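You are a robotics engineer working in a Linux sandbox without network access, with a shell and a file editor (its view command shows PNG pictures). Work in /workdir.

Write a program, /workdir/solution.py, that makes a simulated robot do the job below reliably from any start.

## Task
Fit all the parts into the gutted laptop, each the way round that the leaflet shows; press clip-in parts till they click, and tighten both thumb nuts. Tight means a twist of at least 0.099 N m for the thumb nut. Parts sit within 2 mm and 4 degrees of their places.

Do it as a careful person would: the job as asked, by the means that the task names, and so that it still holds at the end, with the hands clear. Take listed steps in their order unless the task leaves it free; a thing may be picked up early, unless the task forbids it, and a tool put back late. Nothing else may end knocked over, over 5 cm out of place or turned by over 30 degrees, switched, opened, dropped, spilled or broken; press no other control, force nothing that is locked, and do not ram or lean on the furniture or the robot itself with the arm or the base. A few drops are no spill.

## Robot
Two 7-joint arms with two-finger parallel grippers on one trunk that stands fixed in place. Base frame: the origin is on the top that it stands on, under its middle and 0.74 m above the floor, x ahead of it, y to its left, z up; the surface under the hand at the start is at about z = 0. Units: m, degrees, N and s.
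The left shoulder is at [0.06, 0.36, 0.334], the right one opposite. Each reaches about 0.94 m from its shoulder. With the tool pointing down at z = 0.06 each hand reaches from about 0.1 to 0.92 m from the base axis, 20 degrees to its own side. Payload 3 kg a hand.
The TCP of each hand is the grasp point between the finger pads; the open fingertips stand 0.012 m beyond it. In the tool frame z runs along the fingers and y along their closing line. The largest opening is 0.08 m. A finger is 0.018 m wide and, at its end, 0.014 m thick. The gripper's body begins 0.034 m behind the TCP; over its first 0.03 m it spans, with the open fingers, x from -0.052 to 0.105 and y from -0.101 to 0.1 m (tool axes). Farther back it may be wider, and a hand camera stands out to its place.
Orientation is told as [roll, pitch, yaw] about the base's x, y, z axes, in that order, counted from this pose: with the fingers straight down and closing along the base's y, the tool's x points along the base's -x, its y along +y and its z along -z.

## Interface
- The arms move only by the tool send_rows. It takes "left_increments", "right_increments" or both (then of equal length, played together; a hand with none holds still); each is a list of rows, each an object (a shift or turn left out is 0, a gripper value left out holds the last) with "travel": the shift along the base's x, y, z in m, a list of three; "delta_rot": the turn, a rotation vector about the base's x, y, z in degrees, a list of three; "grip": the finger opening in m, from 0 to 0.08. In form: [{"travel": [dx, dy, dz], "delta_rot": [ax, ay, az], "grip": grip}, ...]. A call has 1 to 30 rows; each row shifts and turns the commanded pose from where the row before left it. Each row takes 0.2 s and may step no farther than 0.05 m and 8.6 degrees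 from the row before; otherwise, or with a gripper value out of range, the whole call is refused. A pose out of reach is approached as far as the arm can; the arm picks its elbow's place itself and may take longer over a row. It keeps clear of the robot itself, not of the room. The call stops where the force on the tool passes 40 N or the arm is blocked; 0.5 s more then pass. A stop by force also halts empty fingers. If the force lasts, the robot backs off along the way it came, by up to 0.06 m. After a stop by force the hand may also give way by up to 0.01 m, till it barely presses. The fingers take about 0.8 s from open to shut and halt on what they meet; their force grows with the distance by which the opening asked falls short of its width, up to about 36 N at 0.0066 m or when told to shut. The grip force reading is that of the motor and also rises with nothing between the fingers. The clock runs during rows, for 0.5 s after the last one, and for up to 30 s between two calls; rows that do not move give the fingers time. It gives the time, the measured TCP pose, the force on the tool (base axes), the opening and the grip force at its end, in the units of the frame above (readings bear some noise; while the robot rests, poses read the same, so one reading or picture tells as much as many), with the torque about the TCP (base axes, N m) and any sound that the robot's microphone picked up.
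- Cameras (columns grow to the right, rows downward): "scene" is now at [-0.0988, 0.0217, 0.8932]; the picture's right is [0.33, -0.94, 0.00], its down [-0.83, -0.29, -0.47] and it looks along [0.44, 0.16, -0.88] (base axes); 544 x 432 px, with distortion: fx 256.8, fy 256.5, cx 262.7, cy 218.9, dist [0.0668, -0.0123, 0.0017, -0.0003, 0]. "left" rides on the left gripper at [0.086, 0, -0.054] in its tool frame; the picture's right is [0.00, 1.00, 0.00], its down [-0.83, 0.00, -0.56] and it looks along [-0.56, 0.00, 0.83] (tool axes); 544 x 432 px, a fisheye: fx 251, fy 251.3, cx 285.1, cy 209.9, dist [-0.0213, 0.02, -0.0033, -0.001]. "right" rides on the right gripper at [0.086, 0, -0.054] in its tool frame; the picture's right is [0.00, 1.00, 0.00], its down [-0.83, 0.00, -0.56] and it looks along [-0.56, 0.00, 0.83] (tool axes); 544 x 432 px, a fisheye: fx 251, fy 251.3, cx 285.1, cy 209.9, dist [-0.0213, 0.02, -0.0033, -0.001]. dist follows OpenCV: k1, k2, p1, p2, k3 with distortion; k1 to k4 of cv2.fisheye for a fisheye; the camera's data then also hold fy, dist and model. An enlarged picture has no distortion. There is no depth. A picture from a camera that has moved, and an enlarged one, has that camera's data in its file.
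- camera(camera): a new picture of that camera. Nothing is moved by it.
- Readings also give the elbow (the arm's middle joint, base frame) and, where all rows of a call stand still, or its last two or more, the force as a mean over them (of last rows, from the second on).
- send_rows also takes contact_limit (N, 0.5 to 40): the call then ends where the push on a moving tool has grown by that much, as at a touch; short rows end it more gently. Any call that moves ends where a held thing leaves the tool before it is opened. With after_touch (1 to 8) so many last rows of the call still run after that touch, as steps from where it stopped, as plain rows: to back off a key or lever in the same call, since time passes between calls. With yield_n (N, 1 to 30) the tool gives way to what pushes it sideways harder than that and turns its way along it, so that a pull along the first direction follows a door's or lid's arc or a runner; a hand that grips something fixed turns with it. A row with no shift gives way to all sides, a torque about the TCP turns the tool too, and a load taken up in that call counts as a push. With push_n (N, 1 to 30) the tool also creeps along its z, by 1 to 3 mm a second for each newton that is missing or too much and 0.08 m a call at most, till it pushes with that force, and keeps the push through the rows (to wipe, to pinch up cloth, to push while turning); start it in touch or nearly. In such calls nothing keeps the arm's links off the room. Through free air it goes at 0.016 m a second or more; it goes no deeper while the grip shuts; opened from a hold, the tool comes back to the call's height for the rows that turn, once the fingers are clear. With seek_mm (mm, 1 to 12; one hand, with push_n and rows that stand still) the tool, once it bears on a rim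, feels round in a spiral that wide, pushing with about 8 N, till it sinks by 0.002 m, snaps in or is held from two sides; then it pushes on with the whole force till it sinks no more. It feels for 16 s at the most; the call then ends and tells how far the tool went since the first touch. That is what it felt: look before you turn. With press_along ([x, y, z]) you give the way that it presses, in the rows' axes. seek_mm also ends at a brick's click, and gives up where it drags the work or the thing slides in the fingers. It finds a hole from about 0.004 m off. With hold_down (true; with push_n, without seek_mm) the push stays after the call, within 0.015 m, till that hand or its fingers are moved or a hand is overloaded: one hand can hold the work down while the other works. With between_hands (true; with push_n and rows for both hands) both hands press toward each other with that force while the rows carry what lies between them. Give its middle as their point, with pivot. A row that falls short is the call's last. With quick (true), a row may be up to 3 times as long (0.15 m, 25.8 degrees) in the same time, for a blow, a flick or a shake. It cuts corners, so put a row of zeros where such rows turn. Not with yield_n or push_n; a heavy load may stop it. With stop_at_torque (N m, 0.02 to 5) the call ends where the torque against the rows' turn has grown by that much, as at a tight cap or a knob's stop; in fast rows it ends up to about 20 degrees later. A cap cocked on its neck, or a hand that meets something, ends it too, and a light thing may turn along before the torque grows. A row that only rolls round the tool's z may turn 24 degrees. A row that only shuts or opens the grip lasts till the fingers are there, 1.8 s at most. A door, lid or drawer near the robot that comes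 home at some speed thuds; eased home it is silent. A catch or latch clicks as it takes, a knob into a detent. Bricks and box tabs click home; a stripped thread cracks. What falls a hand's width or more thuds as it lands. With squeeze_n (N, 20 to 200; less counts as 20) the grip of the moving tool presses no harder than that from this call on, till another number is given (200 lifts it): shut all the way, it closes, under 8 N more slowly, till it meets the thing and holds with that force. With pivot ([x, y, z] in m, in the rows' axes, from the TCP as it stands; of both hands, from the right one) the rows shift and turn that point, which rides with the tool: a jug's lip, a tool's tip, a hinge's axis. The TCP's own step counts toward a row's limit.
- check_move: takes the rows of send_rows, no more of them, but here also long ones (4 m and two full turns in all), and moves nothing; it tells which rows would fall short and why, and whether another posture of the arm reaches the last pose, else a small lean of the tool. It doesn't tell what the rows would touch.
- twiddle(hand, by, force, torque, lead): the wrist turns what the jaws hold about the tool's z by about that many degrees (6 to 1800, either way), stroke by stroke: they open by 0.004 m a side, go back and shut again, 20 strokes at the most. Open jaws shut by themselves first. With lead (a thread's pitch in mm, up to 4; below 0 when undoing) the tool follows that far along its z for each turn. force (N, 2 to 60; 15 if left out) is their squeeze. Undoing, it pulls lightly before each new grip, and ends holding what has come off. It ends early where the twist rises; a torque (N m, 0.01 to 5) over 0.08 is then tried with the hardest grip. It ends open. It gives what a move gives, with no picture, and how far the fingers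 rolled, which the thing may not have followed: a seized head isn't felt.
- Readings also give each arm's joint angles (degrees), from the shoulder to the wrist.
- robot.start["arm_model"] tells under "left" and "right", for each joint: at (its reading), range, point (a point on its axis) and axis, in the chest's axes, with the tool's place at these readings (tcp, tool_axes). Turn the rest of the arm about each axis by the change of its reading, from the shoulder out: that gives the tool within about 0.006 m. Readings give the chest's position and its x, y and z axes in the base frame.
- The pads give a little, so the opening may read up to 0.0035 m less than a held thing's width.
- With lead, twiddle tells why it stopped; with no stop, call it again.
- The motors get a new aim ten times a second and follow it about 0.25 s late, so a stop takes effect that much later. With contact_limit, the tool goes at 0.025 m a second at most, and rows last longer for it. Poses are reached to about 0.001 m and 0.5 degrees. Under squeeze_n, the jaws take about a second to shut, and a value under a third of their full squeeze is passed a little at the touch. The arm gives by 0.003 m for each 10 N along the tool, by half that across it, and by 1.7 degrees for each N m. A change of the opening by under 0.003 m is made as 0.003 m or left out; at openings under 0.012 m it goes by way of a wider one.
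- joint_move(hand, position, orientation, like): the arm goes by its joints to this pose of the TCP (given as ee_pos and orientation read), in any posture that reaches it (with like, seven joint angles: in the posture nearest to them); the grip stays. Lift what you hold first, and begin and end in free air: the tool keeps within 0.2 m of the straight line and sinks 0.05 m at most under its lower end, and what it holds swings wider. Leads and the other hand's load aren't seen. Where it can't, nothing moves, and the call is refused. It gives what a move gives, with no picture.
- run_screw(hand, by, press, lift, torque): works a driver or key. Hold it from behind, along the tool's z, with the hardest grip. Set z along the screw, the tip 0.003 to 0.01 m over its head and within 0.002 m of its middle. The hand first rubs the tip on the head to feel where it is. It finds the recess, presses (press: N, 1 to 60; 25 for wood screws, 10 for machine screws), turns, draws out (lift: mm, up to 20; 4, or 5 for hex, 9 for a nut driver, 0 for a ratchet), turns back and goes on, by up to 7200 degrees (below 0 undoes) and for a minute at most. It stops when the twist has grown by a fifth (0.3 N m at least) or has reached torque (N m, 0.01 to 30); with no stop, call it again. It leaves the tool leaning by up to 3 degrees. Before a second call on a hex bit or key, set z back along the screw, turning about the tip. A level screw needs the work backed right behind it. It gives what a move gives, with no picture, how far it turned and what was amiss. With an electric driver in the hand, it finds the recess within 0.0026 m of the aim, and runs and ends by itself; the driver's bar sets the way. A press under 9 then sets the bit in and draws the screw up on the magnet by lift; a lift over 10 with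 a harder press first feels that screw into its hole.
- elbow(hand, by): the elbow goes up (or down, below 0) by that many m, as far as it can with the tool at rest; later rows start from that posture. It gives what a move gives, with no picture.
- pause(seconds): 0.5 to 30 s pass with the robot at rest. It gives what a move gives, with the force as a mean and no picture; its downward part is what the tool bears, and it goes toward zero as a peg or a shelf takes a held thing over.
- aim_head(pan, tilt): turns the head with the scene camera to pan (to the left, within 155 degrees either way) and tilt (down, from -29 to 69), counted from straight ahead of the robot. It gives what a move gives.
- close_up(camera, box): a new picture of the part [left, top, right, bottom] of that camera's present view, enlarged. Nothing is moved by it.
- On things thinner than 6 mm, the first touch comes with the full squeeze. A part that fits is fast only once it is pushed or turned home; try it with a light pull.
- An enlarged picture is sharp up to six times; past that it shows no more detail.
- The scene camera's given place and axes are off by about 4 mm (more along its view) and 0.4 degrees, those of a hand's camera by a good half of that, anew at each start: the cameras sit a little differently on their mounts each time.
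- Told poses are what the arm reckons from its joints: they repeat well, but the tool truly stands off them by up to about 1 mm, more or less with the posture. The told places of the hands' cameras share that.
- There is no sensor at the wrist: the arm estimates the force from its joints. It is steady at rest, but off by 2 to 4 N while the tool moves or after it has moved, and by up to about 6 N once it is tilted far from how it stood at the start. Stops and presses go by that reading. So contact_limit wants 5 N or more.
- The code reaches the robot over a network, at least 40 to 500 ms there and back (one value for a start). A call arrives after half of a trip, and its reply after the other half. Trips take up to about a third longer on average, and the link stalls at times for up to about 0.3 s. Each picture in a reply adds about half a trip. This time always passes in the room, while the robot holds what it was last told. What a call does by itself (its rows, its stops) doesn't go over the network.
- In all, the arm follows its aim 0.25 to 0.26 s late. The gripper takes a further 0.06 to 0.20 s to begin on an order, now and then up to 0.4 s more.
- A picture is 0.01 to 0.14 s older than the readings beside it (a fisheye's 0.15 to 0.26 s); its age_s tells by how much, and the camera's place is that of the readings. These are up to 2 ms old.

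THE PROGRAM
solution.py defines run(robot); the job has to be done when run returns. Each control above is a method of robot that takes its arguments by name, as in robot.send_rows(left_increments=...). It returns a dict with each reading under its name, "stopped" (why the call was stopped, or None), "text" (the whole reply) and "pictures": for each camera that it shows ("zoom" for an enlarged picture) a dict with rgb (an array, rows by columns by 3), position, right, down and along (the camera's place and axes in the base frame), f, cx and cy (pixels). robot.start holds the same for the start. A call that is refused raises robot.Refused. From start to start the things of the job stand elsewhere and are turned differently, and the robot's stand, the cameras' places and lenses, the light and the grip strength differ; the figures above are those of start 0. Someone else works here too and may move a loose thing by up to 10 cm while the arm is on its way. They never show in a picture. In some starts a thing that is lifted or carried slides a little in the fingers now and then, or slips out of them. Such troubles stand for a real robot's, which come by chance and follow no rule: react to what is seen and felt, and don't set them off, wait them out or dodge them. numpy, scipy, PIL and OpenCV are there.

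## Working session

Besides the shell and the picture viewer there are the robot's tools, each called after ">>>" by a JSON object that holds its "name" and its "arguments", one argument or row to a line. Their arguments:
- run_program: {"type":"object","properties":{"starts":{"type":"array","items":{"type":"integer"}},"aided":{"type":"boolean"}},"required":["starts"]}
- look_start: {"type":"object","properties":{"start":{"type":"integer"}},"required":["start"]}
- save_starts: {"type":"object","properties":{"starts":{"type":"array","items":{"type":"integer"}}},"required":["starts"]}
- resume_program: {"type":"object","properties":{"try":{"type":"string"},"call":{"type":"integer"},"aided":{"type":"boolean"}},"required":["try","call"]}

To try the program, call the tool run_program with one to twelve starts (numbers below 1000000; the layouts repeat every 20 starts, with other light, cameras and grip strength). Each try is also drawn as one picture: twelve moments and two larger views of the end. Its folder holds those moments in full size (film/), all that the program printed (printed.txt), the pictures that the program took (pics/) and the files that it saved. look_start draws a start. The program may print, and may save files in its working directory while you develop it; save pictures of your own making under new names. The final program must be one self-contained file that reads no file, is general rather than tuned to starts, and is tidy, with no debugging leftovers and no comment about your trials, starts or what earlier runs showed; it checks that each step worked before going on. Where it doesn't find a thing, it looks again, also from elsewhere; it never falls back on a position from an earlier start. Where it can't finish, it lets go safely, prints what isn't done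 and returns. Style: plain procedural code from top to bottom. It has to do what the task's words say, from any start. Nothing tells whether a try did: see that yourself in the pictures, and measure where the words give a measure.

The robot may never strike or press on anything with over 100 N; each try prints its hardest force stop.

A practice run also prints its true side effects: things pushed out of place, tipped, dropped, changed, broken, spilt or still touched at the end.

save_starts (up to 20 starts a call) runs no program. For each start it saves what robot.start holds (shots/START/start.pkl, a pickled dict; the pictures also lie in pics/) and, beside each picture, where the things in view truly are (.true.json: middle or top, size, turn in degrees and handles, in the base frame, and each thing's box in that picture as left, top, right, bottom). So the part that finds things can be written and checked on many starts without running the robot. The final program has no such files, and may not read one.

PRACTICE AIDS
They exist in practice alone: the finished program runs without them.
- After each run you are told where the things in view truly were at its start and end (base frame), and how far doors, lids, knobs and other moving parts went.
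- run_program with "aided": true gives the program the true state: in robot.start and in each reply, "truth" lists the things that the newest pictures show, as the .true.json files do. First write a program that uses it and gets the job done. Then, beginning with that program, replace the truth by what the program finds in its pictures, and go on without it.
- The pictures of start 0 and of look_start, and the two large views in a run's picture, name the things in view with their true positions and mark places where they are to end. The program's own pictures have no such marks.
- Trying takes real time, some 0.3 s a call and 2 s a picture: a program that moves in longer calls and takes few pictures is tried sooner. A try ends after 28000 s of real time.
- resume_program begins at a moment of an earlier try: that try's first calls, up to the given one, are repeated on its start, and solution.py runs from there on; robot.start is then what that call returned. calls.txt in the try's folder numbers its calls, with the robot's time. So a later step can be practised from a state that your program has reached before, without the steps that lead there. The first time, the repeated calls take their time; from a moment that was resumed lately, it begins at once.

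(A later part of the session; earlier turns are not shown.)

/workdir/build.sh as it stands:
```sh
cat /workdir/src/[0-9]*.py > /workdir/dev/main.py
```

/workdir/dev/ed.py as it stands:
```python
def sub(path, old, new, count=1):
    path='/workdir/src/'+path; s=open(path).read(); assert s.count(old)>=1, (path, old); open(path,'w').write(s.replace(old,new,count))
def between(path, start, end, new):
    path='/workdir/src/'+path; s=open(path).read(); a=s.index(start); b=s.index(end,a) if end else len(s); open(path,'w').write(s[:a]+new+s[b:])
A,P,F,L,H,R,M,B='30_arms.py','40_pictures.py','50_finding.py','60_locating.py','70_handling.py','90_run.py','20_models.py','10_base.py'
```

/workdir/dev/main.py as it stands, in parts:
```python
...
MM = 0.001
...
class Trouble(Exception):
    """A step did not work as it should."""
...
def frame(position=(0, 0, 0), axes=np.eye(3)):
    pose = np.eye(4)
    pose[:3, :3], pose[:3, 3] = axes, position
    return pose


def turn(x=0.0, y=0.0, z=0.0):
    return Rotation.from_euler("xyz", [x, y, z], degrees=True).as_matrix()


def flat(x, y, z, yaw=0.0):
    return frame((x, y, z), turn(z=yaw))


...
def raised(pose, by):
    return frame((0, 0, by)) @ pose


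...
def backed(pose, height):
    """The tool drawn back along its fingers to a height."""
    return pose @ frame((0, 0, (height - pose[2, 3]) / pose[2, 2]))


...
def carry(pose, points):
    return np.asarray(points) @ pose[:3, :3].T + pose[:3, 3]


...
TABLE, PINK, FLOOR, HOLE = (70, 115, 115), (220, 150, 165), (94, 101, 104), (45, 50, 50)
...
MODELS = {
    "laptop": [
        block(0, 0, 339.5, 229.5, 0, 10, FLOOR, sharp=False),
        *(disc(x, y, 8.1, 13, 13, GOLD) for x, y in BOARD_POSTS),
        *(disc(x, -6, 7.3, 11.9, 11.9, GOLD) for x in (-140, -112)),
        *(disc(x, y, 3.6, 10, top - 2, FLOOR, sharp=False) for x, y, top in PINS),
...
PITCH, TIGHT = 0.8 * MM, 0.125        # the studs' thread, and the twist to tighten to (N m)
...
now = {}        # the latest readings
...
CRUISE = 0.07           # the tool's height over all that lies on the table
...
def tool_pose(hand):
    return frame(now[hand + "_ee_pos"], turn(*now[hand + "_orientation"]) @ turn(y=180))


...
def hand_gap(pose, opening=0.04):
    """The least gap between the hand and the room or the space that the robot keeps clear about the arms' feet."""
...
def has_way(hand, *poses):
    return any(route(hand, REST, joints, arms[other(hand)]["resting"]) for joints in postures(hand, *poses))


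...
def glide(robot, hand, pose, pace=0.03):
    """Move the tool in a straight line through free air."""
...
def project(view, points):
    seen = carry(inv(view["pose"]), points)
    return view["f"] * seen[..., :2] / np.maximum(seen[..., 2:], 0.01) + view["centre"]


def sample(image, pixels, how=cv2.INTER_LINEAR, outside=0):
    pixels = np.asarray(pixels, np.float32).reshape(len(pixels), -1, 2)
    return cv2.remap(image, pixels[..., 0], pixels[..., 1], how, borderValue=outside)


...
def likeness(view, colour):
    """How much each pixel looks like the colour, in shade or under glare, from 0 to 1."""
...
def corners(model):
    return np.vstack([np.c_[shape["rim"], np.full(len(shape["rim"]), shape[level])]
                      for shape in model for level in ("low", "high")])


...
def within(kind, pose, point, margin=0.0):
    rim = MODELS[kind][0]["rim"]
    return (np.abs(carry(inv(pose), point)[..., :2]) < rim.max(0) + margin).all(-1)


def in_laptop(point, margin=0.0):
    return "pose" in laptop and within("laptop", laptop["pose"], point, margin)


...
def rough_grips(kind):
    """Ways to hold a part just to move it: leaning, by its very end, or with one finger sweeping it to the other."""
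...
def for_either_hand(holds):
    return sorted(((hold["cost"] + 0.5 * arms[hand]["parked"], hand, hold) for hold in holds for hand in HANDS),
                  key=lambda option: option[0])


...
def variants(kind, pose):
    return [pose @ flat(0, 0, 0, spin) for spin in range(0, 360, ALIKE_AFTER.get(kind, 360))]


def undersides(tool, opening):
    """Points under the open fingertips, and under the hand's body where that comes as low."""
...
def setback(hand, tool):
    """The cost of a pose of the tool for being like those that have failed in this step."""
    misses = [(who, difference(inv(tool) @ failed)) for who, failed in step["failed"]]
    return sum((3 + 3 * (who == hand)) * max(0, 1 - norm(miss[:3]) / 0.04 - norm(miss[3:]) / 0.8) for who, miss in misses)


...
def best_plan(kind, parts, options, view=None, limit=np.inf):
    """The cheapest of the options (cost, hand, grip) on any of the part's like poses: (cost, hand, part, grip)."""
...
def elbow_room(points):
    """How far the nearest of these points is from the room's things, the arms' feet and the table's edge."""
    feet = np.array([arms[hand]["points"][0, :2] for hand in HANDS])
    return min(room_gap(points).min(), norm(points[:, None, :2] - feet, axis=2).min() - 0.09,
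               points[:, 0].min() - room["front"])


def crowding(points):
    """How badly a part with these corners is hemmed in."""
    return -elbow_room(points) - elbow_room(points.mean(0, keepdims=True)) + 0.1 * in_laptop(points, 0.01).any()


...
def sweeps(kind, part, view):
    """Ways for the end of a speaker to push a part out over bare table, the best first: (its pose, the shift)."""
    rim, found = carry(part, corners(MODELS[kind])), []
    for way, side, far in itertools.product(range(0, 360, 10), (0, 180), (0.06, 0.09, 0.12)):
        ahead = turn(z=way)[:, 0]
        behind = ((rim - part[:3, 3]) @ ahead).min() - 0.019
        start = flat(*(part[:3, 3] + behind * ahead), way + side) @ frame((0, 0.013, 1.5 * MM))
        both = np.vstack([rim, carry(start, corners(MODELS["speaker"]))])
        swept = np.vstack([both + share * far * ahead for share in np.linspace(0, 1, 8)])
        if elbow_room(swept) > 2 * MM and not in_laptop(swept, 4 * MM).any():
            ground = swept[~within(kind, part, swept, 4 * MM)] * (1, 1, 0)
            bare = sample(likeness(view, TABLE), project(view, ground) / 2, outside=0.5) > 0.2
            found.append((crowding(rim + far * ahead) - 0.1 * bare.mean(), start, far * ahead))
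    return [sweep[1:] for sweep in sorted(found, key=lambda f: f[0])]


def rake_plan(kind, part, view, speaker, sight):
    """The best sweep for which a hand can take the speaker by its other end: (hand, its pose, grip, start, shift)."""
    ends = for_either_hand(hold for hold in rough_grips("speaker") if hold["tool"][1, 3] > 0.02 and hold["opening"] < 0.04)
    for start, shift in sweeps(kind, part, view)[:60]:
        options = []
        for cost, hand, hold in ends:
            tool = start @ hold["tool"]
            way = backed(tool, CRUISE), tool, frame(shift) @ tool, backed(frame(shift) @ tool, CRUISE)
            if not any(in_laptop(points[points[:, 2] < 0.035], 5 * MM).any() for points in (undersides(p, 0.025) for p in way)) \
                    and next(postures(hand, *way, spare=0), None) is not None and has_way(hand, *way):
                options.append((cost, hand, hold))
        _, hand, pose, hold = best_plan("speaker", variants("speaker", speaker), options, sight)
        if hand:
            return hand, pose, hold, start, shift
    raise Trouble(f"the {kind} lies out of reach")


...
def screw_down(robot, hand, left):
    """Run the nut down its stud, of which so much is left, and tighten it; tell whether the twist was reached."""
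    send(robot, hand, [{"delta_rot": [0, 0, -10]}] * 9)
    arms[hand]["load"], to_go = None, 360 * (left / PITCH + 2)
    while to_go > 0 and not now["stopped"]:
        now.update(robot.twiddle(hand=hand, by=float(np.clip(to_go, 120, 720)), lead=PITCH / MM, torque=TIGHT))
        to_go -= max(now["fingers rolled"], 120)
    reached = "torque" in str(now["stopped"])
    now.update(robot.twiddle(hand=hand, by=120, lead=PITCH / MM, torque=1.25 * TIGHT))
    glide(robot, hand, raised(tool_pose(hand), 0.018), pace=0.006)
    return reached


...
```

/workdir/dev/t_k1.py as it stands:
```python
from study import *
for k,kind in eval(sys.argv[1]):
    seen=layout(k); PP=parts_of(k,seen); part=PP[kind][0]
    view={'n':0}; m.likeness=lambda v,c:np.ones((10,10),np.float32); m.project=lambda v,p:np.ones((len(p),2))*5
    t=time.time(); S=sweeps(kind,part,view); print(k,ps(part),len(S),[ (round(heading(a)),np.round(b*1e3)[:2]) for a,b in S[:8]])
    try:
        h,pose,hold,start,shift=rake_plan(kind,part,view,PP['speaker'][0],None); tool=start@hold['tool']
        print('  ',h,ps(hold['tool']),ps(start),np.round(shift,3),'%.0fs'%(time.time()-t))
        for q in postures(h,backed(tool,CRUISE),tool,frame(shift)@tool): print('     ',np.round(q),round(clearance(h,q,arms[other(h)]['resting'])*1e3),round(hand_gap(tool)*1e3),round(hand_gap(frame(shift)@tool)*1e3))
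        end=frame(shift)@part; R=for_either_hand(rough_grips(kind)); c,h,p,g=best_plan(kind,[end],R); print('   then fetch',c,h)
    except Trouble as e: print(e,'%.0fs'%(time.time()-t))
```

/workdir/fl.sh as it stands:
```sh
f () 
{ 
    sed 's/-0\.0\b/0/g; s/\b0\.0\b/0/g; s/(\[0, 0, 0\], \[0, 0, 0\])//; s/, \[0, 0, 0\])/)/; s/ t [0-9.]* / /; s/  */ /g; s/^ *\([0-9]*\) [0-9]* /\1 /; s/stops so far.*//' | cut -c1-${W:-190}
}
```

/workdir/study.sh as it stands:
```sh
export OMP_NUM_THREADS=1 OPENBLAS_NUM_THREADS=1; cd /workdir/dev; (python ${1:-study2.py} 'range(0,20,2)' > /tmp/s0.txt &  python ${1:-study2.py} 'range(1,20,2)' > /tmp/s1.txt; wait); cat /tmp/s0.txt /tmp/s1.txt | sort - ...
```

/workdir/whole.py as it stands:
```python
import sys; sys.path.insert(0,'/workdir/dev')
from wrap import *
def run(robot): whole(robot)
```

>>> {"name": "resume_program", "arguments": {
  "try": "059_start3",
  "call": 899,
  "aided": true
}}

```text
start 3: the program ran to its end; ended at 1726 s after 76 calls; force stops 0; side effects: none; picture: runs/060_start3/film.png
truly, at the start (base frame, m): gutted laptop middle [0.313, 0.307, 0.009], turned -84.0 degrees; main board middle [0.37, 0.798, 0.015], turned -62.0 degrees; heat sink middle [0.399, 0.591, 0.009], turned -76.0 degrees; cooling fan middle [0.395, 0.715, 0.005], turned -86.0 degrees; port board middle [0.19, -0.179, 0.005], turned -180.0 degrees; laptop speaker middle [0.672, 0.173, 0.005], turned 44.0 degrees; laptop speaker middle [0.474, -0.061, 0.005], turned -111.0 degrees; processor middle [0.252, -0.027, 0.015], turned -89.0 degrees; ram module middle [0.244, 0.047, 0.016], turned -89.0 degrees; ram module middle [0.306, 0.048, 0.016], turned -89.0 degrees; solid state stick middle [0.31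, -0.05, 0.016], turned -89.0 degrees; wifi card middle [0.253, -0.087, 0.016], turned -89.0 degrees; coin cell middle [0.307, -0.122, 0.016], turned -89.0 degrees; thumb nut middle [0.564, 0.029, 0.005], turned 115.0 degrees; thumb nut middle [0.391, -0.169, 0.005], turned 146.0 degrees; charging jack middle [0.525, 0.044, 0.006], turned -143.0 degrees
truly, at the end (base frame, m): gutted laptop middle [0.314, 0.308, 0.009], turned -84.0 degrees; main board middle [0.351, 0.28, 0.022], turned -84.0 degrees; heat sink middle [0.364, 0.4, 0.019], turned -85.0 degrees; cooling fan middle [0.354, 0.435, 0.015], turned -84.0 degrees; port board middle [0.293, 0.443, 0.017], turned -84.0 degrees; laptop speaker middle [0.672, 0.173, 0.005], turned 44.0 degrees; processor middle [0.36, 0.349, 0.019], turned -84.0 degrees; ram module middle [0.331, 0.239, 0.02], turned -84.0 degrees; ram module middle [0.381, 0.245, 0.02], turned -84.0 degrees; solid state stick middle [0.306, 0.331, 0.02], turned -84.0 degrees; wifi card middle [0.389, 0.194, 0.02], turned -84.0 degrees; coin cell middle [0.339, 0.189, 0.02], turned -84.0 degrees; thumb nut middle [0.564, 0.029, 0.005], turned 115.0 degrees; thumb nut middle [0.39, 0.352, 0.028], turned 132.0 degrees; charging jack middle [0.525, 0.044, 0.006], turned -143.0 degrees; hinge cover middle [0.085, -0.048, 0.005], turned -115.0 degrees
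```

```bash
cd /workdir; . ./fl.sh; grep -E "MEAS" runs/060_start3/log.txt | W=900 f
```

```text
872 MEAS start [([0.389, 0.352, 0.028], 145.0)]
873 MEAS {'by': 120, 'torque': 0.156} [([0.39, 0.353, 0.028], 142.0)] 120.0 None None
874 MEAS {'by': 120, 'torque': 0.156} [([0.39, 0.352, 0.028], 141.0)] 120.0 None None
875 MEAS {'by': 120, 'torque': 0.156, 'force': 36} [([0.39, 0.352, 0.028], 139.0)] 2.0 the twist at the wrist rose to the torque asked for None
876 MEAS {'by': 120, 'torque': 0.125} [([0.39, 0.352, 0.028], 138.0)] 2.0 the twist at the wrist rose to the torque asked for None
889 MEAS 0.05 [([0.39, 0.352, 0.028], 138.0)] | -4: [0.04, 0.04, 0.03, 0.03] nut 137.0 | -8: [0, -0.01, -0.01, -0.01] nut 137.0 | -12: [0.03, 0.03, 0.03, 0.02] nut 137.0 | -16: [0.07, 0.07, 0.06, 0.05] nut 136.0 | -20: [0.05, 0.01, 0.02, 0.04] nut 136.0 | -24: [0.05, 0.03, 0.03, 0.02] nut 136.0 | -28: [0.06, 0.04, 0.04, 0.04] nut 136.0 | -32: [0.07, 0.06, 0.05, 0.05] nut 135.0 | -36: [-0.04, -0.02, -0.03, 0] nut 135.0 | -40: [0.03, 0.04, 0.02, 0.02] nut 135.0
891 MEAS {'by': 240, 'torque': 0.3, 'force': 60} [([0.39, 0.352, 0.028], 132.0)] 240.0 None None
```

```bash
cd /workdir; cat > /tmp/e.py <<'EOF'
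exec(open('/workdir/dev/ed.py').read())
sub(H,'itertools.product(range(0, 360, 10), (0, 180), (0.06, 0.09, 0.12))','itertools.product(range(0, 360, 5), (0, 180), (0.07, 0.11, 0.15))')
sub(H,'.min() - 0.019','.min() - 0.018')
sub(H,'< 0.035], 5 * MM)','< 0.035], 4.5 * MM)')
sub(H,'sweeps(kind, part, view)[:60]','sweeps(kind, part, view)[:200]')
sub(H,'''    now.update(robot.twiddle(hand=hand, by=120, lead=PITCH / MM, torque=1.25 * TIGHT))
    glide(robot, hand, raised(tool_pose(hand), 0.018), pace=0.006)
    return reached''','''    now.update(robot.twiddle(hand=hand, by=120, lead=PITCH / MM, torque=1.25 * TIGHT, force=36))
    reached = reached or "torque" in str(now["stopped"])
    glide(robot, hand, raised(tool_pose(hand), 0.018), pace=0.006)
    return reached''')
EOF
python /tmp/e.py; sh build.sh; (cd dev; python t_k1.py '[(2,"thumb nut")]'); sh study.sh; cp whole.py solution.py
```

```text
2 (132.00 273.00 0.00 | 0.00 0.00 -169.00) 29 [(-125, array([ -86., -123.])), (-120, array([ -75., -130.])), (-130, array([ -96., -115.])), (-120, array([-55., -95.])), (-125, array([-63., -90.])), (-135, array([-106., -106.])), (-130, array([-71., -84.])), (-140, array([-115.,  -96.]))]
the thumb nut lies out of reach 1s
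1 charging jack (0.065 0.028 -139) seat 0.0  | fetch 10.7 right gap 8.0 -13 -22 lean 46 yaw 165 open 80  1s
2 cooling fan NOT SEEN
2 thumb nut (0.132 0.273 -169) seat 0.3  | NO FETCH 1s
3 hinge cover (0.084 -0.047 -115) seat 0.2  | fetch 6.0 left gap 10.4 2 9 lean -33 yaw -105 open 58  1s
3 battery (0.575 0.282 -26) seat 7.2 direct 10.7 left 0s
3 speaker (0.672 0.173 44) seat 6.3  | fetch 3.9 left gap 14.1 -3 11 lean -15 yaw -75 open 48  0s
4 charging jack (0.651 -0.182 57) seat 0.0  | fetch 1.1 right gap 9.5 0 4 lean -0 yaw -90 open 30  0s
4 battery (0.547 0.113 -1) seat 0.1  | fetch 5.1 left gap 7.8 -67 0 lean -15 yaw -0 open 68  0s
5 thumb nut (0.103 0.054 43) seat 0.2  | fetch 2.9 right gap 10.7 1 -0 lean -24 yaw 165 open 28  1s
6 thumb nut (0.051 -0.222 71) seat 0.2  | fetch 6.5 right gap 7.7 8 -2 lean 46 yaw -15 open 28  1s
6 hinge cover (0.116 -0.062 -41) seat 0.3  | fetch 1.6 left gap 7.2 0 -0 lean -0 yaw 180 open 28  0s
6 charging jack (0.643 -0.085 -124) seat 0.0  | fetch 1.7 left gap 8.7 0 1 lean -15 yaw 90 open 30  1s
7 thumb nut (0.128 0.215 -151) seat 0.4  | fetch 1.7 right gap 10.2 -1 -1 lean -15 yaw -120 open 28  0s
7 hard disk (0.622 0.084 -111) seat 9.9 direct 11.3 right 1s
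7 speaker (0.095 0.031 -57) seat 0.1  | fetch 4.6 right gap 15.0 0 15 lean -33 yaw -90 open 36  0s
8 thumb nut (0.051 -0.222 -74) seat 0.2  | fetch 6.0 right gap 8.0 -3 6 lean 46 yaw 120 open 28  1s
8 speaker (0.474 -0.062 118) seat 6.9 direct 7.1 right 0s
9 thumb nut (0.083 0.496 141) seat 0.1  | fetch 6.8 left gap 6.8 -2 -7 lean 46 yaw -105 open 28  2s
9 hard disk (0.507 0.180 72) seat 11.7 direct 12.0 left 0s
9 battery (0.613 0.471 -15) seat 3.1  | NO FETCH 0s
10 wifi card (0.207 -0.334 -88) seat 0.3 direct 10.6 left | fetch 3.5 left gap 8.5 0 5 lean -15 yaw -90 open 34  0s
10 thumb nut (0.098 0.027 -100) seat 0.3  | fetch 4.9 right gap 9.5 -6 3 lean 46 yaw 150 open 28  1s
10 hinge cover (0.074 -0.219 -47) seat 0.3  | fetch 4.5 left gap 7.4 0 3 lean -33 yaw -90 open 56  0s
10 hinge cover (0.015 -0.093 -140) seat 0.3 direct 11.3 right | fetch 6.8 right gap 13.1 -0 -1 lean -15 yaw -105 open 58  2s
11 thumb nut (0.190 0.289 145) seat 0.4  | fetch 2.8 right gap 12.5 -1 0 lean -24 yaw -0 open 28  0s
11 hinge cover (0.622 0.086 177) seat 0.1  | fetch 0.2 left gap 43.0 0 -0 lean -0 yaw 180 open 28  0s
12 main board (0.367 0.551 -81) seat 0.0 direct 7.4 left | fetch 0.5 left gap 38.7 -19 -0 lean -0 yaw 180 open 42  0s
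12 thumb nut NOT SEEN
12 charging jack (0.178 -0.274 -15) seat 0.0  | fetch 3.7 left gap 14.3 0 3 lean -33 yaw -90 open 30  0s
13 main board (0.124 0.599 142) seat 0.1 direct 6.1 left | fetch 3.1 left gap 36.4 -19 0 lean -0 yaw -0 open 42  1s
13 thumb nut (0.081 0.093 -100) seat 0.2  | fetch 2.1 right gap 16.1 1 -1 lean 15 yaw 120 open 28  1s
13 hinge cover (0.131 -0.061 -23) seat 0.3  | fetch 0.3 left gap 16.4 0 -0 lean -0 yaw 180 open 28  0s
13 charging jack (-0.034 0.077 153) seat 0.0  | NO FETCH 2s
13 battery (0.522 0.191 106) seat 4.1  | fetch 0.0 right gap 48.2 -0 0 lean -0 yaw -0 open 68  1s
13 speaker (0.450 0.033 -60) seat 8.8 direct 9.2 left 0s
14 thumb nut (0.136 0.252 -100) seat 0.2  | fetch 4.4 right gap 8.4 4 2 lean -33 yaw -150 open 28  1s
14 charging jack (0.691 0.170 -122) seat 0.0  | fetch 5.0 left gap 7.9 1 -3 lean -33 yaw 105 open 33  0s
14 battery (0.584 0.162 -177) seat 7.5 direct 7.9 right 0s
15 ram module (0.144 -0.044 -92) seat 0.1 direct 6.2 left | fetch 0.2 left gap 18.8 0 0 lean -0 yaw -90 open 80  0s
15 thumb nut (0.006 0.173 -70) seat 0.2  | fetch 4.5 left gap 11.2 5 0 lean 38 yaw -0 open 28  16s
15 charging jack (-0.062 0.090 42) seat 0.0  | NO FETCH 11s
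15 speaker (0.463 -0.188 -49) seat 6.8 direct 7.0 right 1s
16 main board (0.137 0.577 76) seat 0.1 direct 6.4 left | fetch 3.4 left gap 51.3 -19 -0 lean -0 yaw 180 open 42  1s
16 battery (0.519 0.203 -1) seat 10.2  | fetch 3.2 left gap 22.7 -68 0 lean -0 yaw -0 open 68  0s
16 speaker (0.357 -0.143 106) seat 8.8 direct 9.4 left 0s
17 port board (0.052 0.166 -114) seat 1.5  | fetch 2.3 right gap 9.5 10 -1 lean -15 yaw -90 open 21  0s
17 hard disk NO SEATING
17 speaker (0.138 0.267 4) seat 0.1  | fetch 6.6 right gap 11.8 -0 -26 lean -33 yaw 90 open 36  1s
18 battery (0.527 0.175 -149) seat 7.2 direct 7.5 right 0s
18 speaker (0.566 0.005 147) seat 8.8 direct 9.4 left 0s
19 battery (0.520 0.193 -91) seat 7.2 direct 7.3 right 0s
```

```bash
cd /workdir; cat > /tmp/e.py <<'EOF'
exec(open('/workdir/dev/ed.py').read())
between(H,'def sweeps(','def rake_out','''def sweeps(kind, part, view):
    """Ways for the end of a speaker to push a part out over bare table: (cost, its pose, the shift)."""
    rim = carry(part, corners(MODELS[kind]))
    for way, side, far in itertools.product(range(0, 360, 5), (0, 180), (0.07, 0.11, 0.15)):
        ahead = turn(z=way)[:, 0]
        behind = ((rim - part[:3, 3]) @ ahead).min() - 0.018
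        start = flat(*(part[:3, 3] + behind * ahead), way + side) @ frame((0, 0.013, 1.5 * MM))
        both = np.vstack([rim, carry(start, corners(MODELS["speaker"]))])
        swept = np.vstack([both + share * far * ahead for share in np.linspace(0, 1, 8)])
        if elbow_room(swept) > 2 * MM and not in_laptop(swept, 4 * MM).any():
            ground = swept[~within(kind, part, swept, 4 * MM)] * (1, 1, 0)
            bare = sample(likeness(view, TABLE), project(view, ground) / 2, outside=0.5) > 0.2
            yield 50 * crowding(rim + far * ahead) - 10 * bare.mean(), start, far * ahead


def rake_plan(kind, part, view, speaker, sight):
    """The best sweep for which a hand can take the speaker by its other end: (hand, its pose, grip, start, shift)."""
    ends, plans = [g for g in rough_grips("speaker") if g["tool"][1, 3] > 0.02 and g["opening"] < 0.04], []
    for (cost, start, shift), (more, hand, hold) in itertools.product(sweeps(kind, part, view), for_either_hand(ends)):
        low = np.array([point for point in undersides(start @ hold["tool"], 0.025) if point[2] < 0.035])
        near = sum(in_laptop(np.vstack([low, low + shift]), margin * MM).any() for margin in range(1, 7))
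        if near < 6:
            plans.append((cost + more + near + setback(hand, start @ hold["tool"]), hand, hold, start, shift))
    for _, hand, hold, start, shift in sorted(plans, key=lambda plan: plan[0]):
        first, last = start @ hold["tool"], frame(shift) @ start @ hold["tool"]
        if hand_gap(first, 0.025) > 0 and has_way(hand, backed(first, CRUISE), first, last, backed(last, CRUISE)):
            pose = best_plan("speaker", variants("speaker", speaker), [(0, hand, hold)], sight)[2]
            if pose is not None:
                return hand, pose, hold, start, shift
    raise Trouble(f"the {kind} lies out of reach")


''')
EOF
python /tmp/e.py; sh build.sh; cd dev; sed -i 's/t=time.time(); S=sweeps.*/t=time.time()/' t_k1.py; python t_k1.py '[(2,"thumb nut")]'
```

```text
   left (0.00 21.69 16.10 | 180.00 15.00 90.00) (158.73 284.63 1.50 | 0.00 0.00 -130.00) [-0.096 -0.115  0.   ] 0s
      [-15.  28.  65. 162. 132. -30.  58.] 15 1 23
   then fetch 3.3362575942533335 right
```

```bash
cd /workdir; ls; cat solution.py; sh build.sh; wc -l src/*.py dev/main.py; cat dev/wrap.py
```

```text
build.sh
dev
fl.sh
lg.sh
mont.py
o.png
pics
runs
shots
sm.sh
solution.py
src
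src_043
src_050
src_055
st.sh
start0
study.sh
whole.py
import sys; sys.path.insert(0,'/workdir/dev')
from wrap import *
def run(robot): whole(robot)
    89 src/10_base.py
   183 src/20_models.py
   390 src/30_arms.py
   116 src/40_pictures.py
   174 src/50_finding.py
   247 src/60_locating.py
   493 src/70_handling.py
   141 src/90_run.py
  1833 dev/main.py
  3666 total
import sys,time,pickle,traceback
sys.path.insert(0,'/workdir/dev')
import numpy as np, cv2
import main as m
np.set_printoptions(suppress=True,linewidth=200,legacy='1.25')
LOG=open('log.txt','w',buffering=1); T0=time.time(); N=dict(pic=0,call=0)
def log(*a): print('%4d %5.0f'%(N['call'],time.time()-T0),*a,file=LOG)
def ps(p):
    e=m.Rotation.from_matrix(p[:3,:3]).as_euler('xyz',degrees=True); return '(%.2f %.2f %.2f | %.2f %.2f %.2f)'%(*(p[:3,3]*1e3),*e)
class Proxy:
    def __init__(s,r): s._r=r; s.start=r.start; s.Refused=r.Refused
    def __getattr__(s,name):
        f=getattr(s._r,name)
        def call(**k):
            N['call']+=1
            try: r=f(**k)
            except s.Refused as e: log(name,'REFUSED',e); N['call']-=1; raise
            if name in('camera','close_up','aim_head','check_move'): return r
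            h=k.get('hand') or ('left' if 'left_increments' in k else 'right')
            opt={a:b for a,b in k.items() if 'increments' not in a and a not in('hand','position','orientation','like')}
            dq=np.abs(np.array(k['like'])-r[h+'_joint angles']).max().round() if 'like' in k else ''
            extra=[l for l in r['text'].split('\n') if not l.startswith(('left_','right_','time_s','chest','head pan','stopped in')) and 'joints allow' not in l]
            rows=k.get(h+'_increments')
            if rows: dq=np.round(np.sum([x.get('travel',[0,0,0]) for x in rows],0)*1e3,1).tolist(),np.round(np.sum([x.get('delta_rot',[0,0,0]) for x in rows],0),1).tolist()
            log(name[:4],h[0],opt or '',dq,'t',r['time_s'],'(%.1f %.1f %.1f)'%tuple(np.array(r[h+'_ee_pos'])*1e3),r[h+'_orientation'],'F',r[h+'_contact_force'],'gap',r[h+'_finger_gap'],'gf',r[h+'_gripper_force'],'STOP %s'%r['stopped'] if r['stopped'] else '',' / '.join(extra)[:400])
            return r
        return call
def pack(v):
    d={k:x for k,x in v.items() if k not in('rgb','hidden','maps')}
    d['jpg']=cv2.imencode('.jpg',np.clip(v['rgb'][...,::-1]*0.85,0,255).astype(np.uint8),[1,96,cv2.IMWRITE_JPEG_SAMPLING_FACTOR,cv2.IMWRITE_JPEG_SAMPLING_FACTOR_444])[1]; d['hid']=cv2.imencode('.png',v['hidden'])[1]; return d
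_pic=m.picture_of
def pic(robot,hand,point,reach):
    v=_pic(robot,hand,point,reach); v['n']=N['pic']; N['pic']+=1; v['hand']=hand; v['tool']=m.tool_pose(hand)
    pickle.dump(pack(v),open('v_%03d.pkl'%v['n'],'wb')); log('picture',v['n'],hand,np.round(point,3),reach); return v
m.picture_of=pic
def save(tag):
    room={k:v for k,v in m.room.items() if k!='views'}; room['seen']=m.seen; room['step']=m.step
    pickle.dump((room,m.arms,{k:v for k,v in m.now.items() if k!='pictures'},dict(m.laptop,model=m.MODELS['laptop']),N['call']),open('ck_%s.pkl'%tag,'wb')); log('CHECKPOINT',tag,'call',N['call'])
def load(path,robot):
    from state import restore
    N['call']=restore(path); m.now.update(robot.start)
    for h in m.HANDS: m.arms[h]['parked']=m.arms[h]['parked'] and abs(m.posture(h)-m.REST).max()<20
def trace(name,show):
    f=getattr(m,name)
    def g(*a,**k):
        t=time.time()
        try: r=f(*a,**k)
        except m.Trouble as e: log('<'+name,'TROUBLE',e); raise
        log('<'+name,'%.1fs'%(time.time()-t),show(a,r)); return r
    setattr(m,name,g)
def trace2(name,show):
    f=getattr(m,name)
    def g(*a,**k):
        t=time.time(); r=f(*a,**k)
        if sys._getframe(1).f_code.co_name!='clear_place': log('<'+name,'%.1fs'%(time.time()-t),show(a,r))
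        return r
    setattr(m,name,g)
def sd(c): 
    s=np.sqrt(np.diag(c)); return '±(%.2f %.2f %.2f | %.2f %.2f %.2f)'%(*(s[:3]*1e3),*np.degrees(s[3:]))
_fit=m.fit
def fit(model,guess,spread,view,reach):
    r=_fit(model,guess,spread,view,reach)
    if sys._getframe(1).f_code.co_name not in('outline_fit','calibrate'):
        log('   fit',sys._getframe(1).f_code.co_name,'v',view.get('n'),ps(r[0]),'d',ps(m.inv(guess)@r[0]),sd(r[1]),'share %.2f'%r[2])
    return r
m.fit=fit
trace('locate',lambda a,r:(a[1],ps(r[0])))
trace('calibrate',lambda a,r:(a[1],ps(m.arms[a[1]]['mount']),ps(m.laptop['pose'])))
trace2('best_plan',lambda a,r:(round(r[0],1),r[1],round(m.heading(r[2])),ps(r[3]['tool']),r[3].get('exact'),round(r[3]['opening']*1e3)) if r[1] else None)
trace('clear_place',lambda a,r:r is not None and ps(r))
trace('pick',lambda a,r:ps(m.arms[a[1]]['load']['pose']@a[4]['tool']))
trace('set_in',lambda a,r:round(r*1e3,1))
trace('press',lambda a,r:r)
trace('push',lambda a,r:round(r*1e3,1))
trace('come_down',lambda a,r:(r[0],ps(r[1])))
trace('draw_out',lambda a,r:'')
trace('slide_laptop',lambda a,r:np.round(m.laptop['slid'],3))
trace('find_laptop',lambda a,r:ps(m.laptop['pose']))
trace('tighten_again',lambda a,r:r)
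trace('lay_down',lambda a,r:'')
trace('screw_down',lambda a,r:r)
trace('find_leaflet',lambda a,r:ps(m.room['leaflet']))
trace('inspect',lambda a,r:r is not None and ps(m.inv(a[3])@r))
trace('fit_part',lambda a,r:a[1])
_pick=m.pick
def pick(*a):
    _pick(*a); save('picked%d'%len(m.laptop['fitted']))
m.pick=pick
def steps(robot,a=None,b=19,go_on=True):
    a=len(m.laptop['fitted']) if a is None else a
    for n,(kind,seat) in list(enumerate(m.seats()))[a:b]:
        log('STEP',n,kind)
        ok=m.do_step(robot,kind,seat)
        if not ok:
            log('FAILED',n,kind); print('FAILED',n,kind)
            if not go_on or n==0: break
            try: m.recover(robot)
            except m.Trouble as e: print(e)
            m.laptop['fitted'].append(('none',np.eye(4)))
        save('done%d'%n)
    for h in m.HANDS: m.persist(robot,2,m.park,h)
def whole(robot,b=19):
    robot=Proxy(robot); ok=m.get_ready(robot); save('ready')
    if ok: steps(robot,0,b)
    return robot
SAID=[]
def _print(*a):
    t=' '.join(map(str,a)); log('SAY',t); SAID.append((len(m.laptop['fitted']),t))
m.print=_print
def report():
    import collections
    c=collections.Counter((n,t.replace('Trouble: ','').replace('the ','')[:60]) for n,t in SAID)
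    print('; '.join('%d %s%s'%(n,t,' x%d'%k if k>1 else '') for (n,t),k in list(c.items())[:12]))
_whole=whole
def whole(robot,b=19):
    try: _whole(robot,b)
    finally: report()
trace('cramped_grip',lambda a,r:r[0] and (r[0],ps(r[1]['tool']),[np.round(j).astype(int).tolist() for j in r[1]['way']]))
trace('rake_plan',lambda a,r:(r[0],ps(r[2]['tool']),ps(r[3]),np.round(r[4],3)))
trace('rake_out',lambda a,r:'')
def resume(robot,run,tag):
    robot=Proxy(robot); load('/workdir/runs/%s/ck_%s.pkl'%(run,tag),robot); return robot
```

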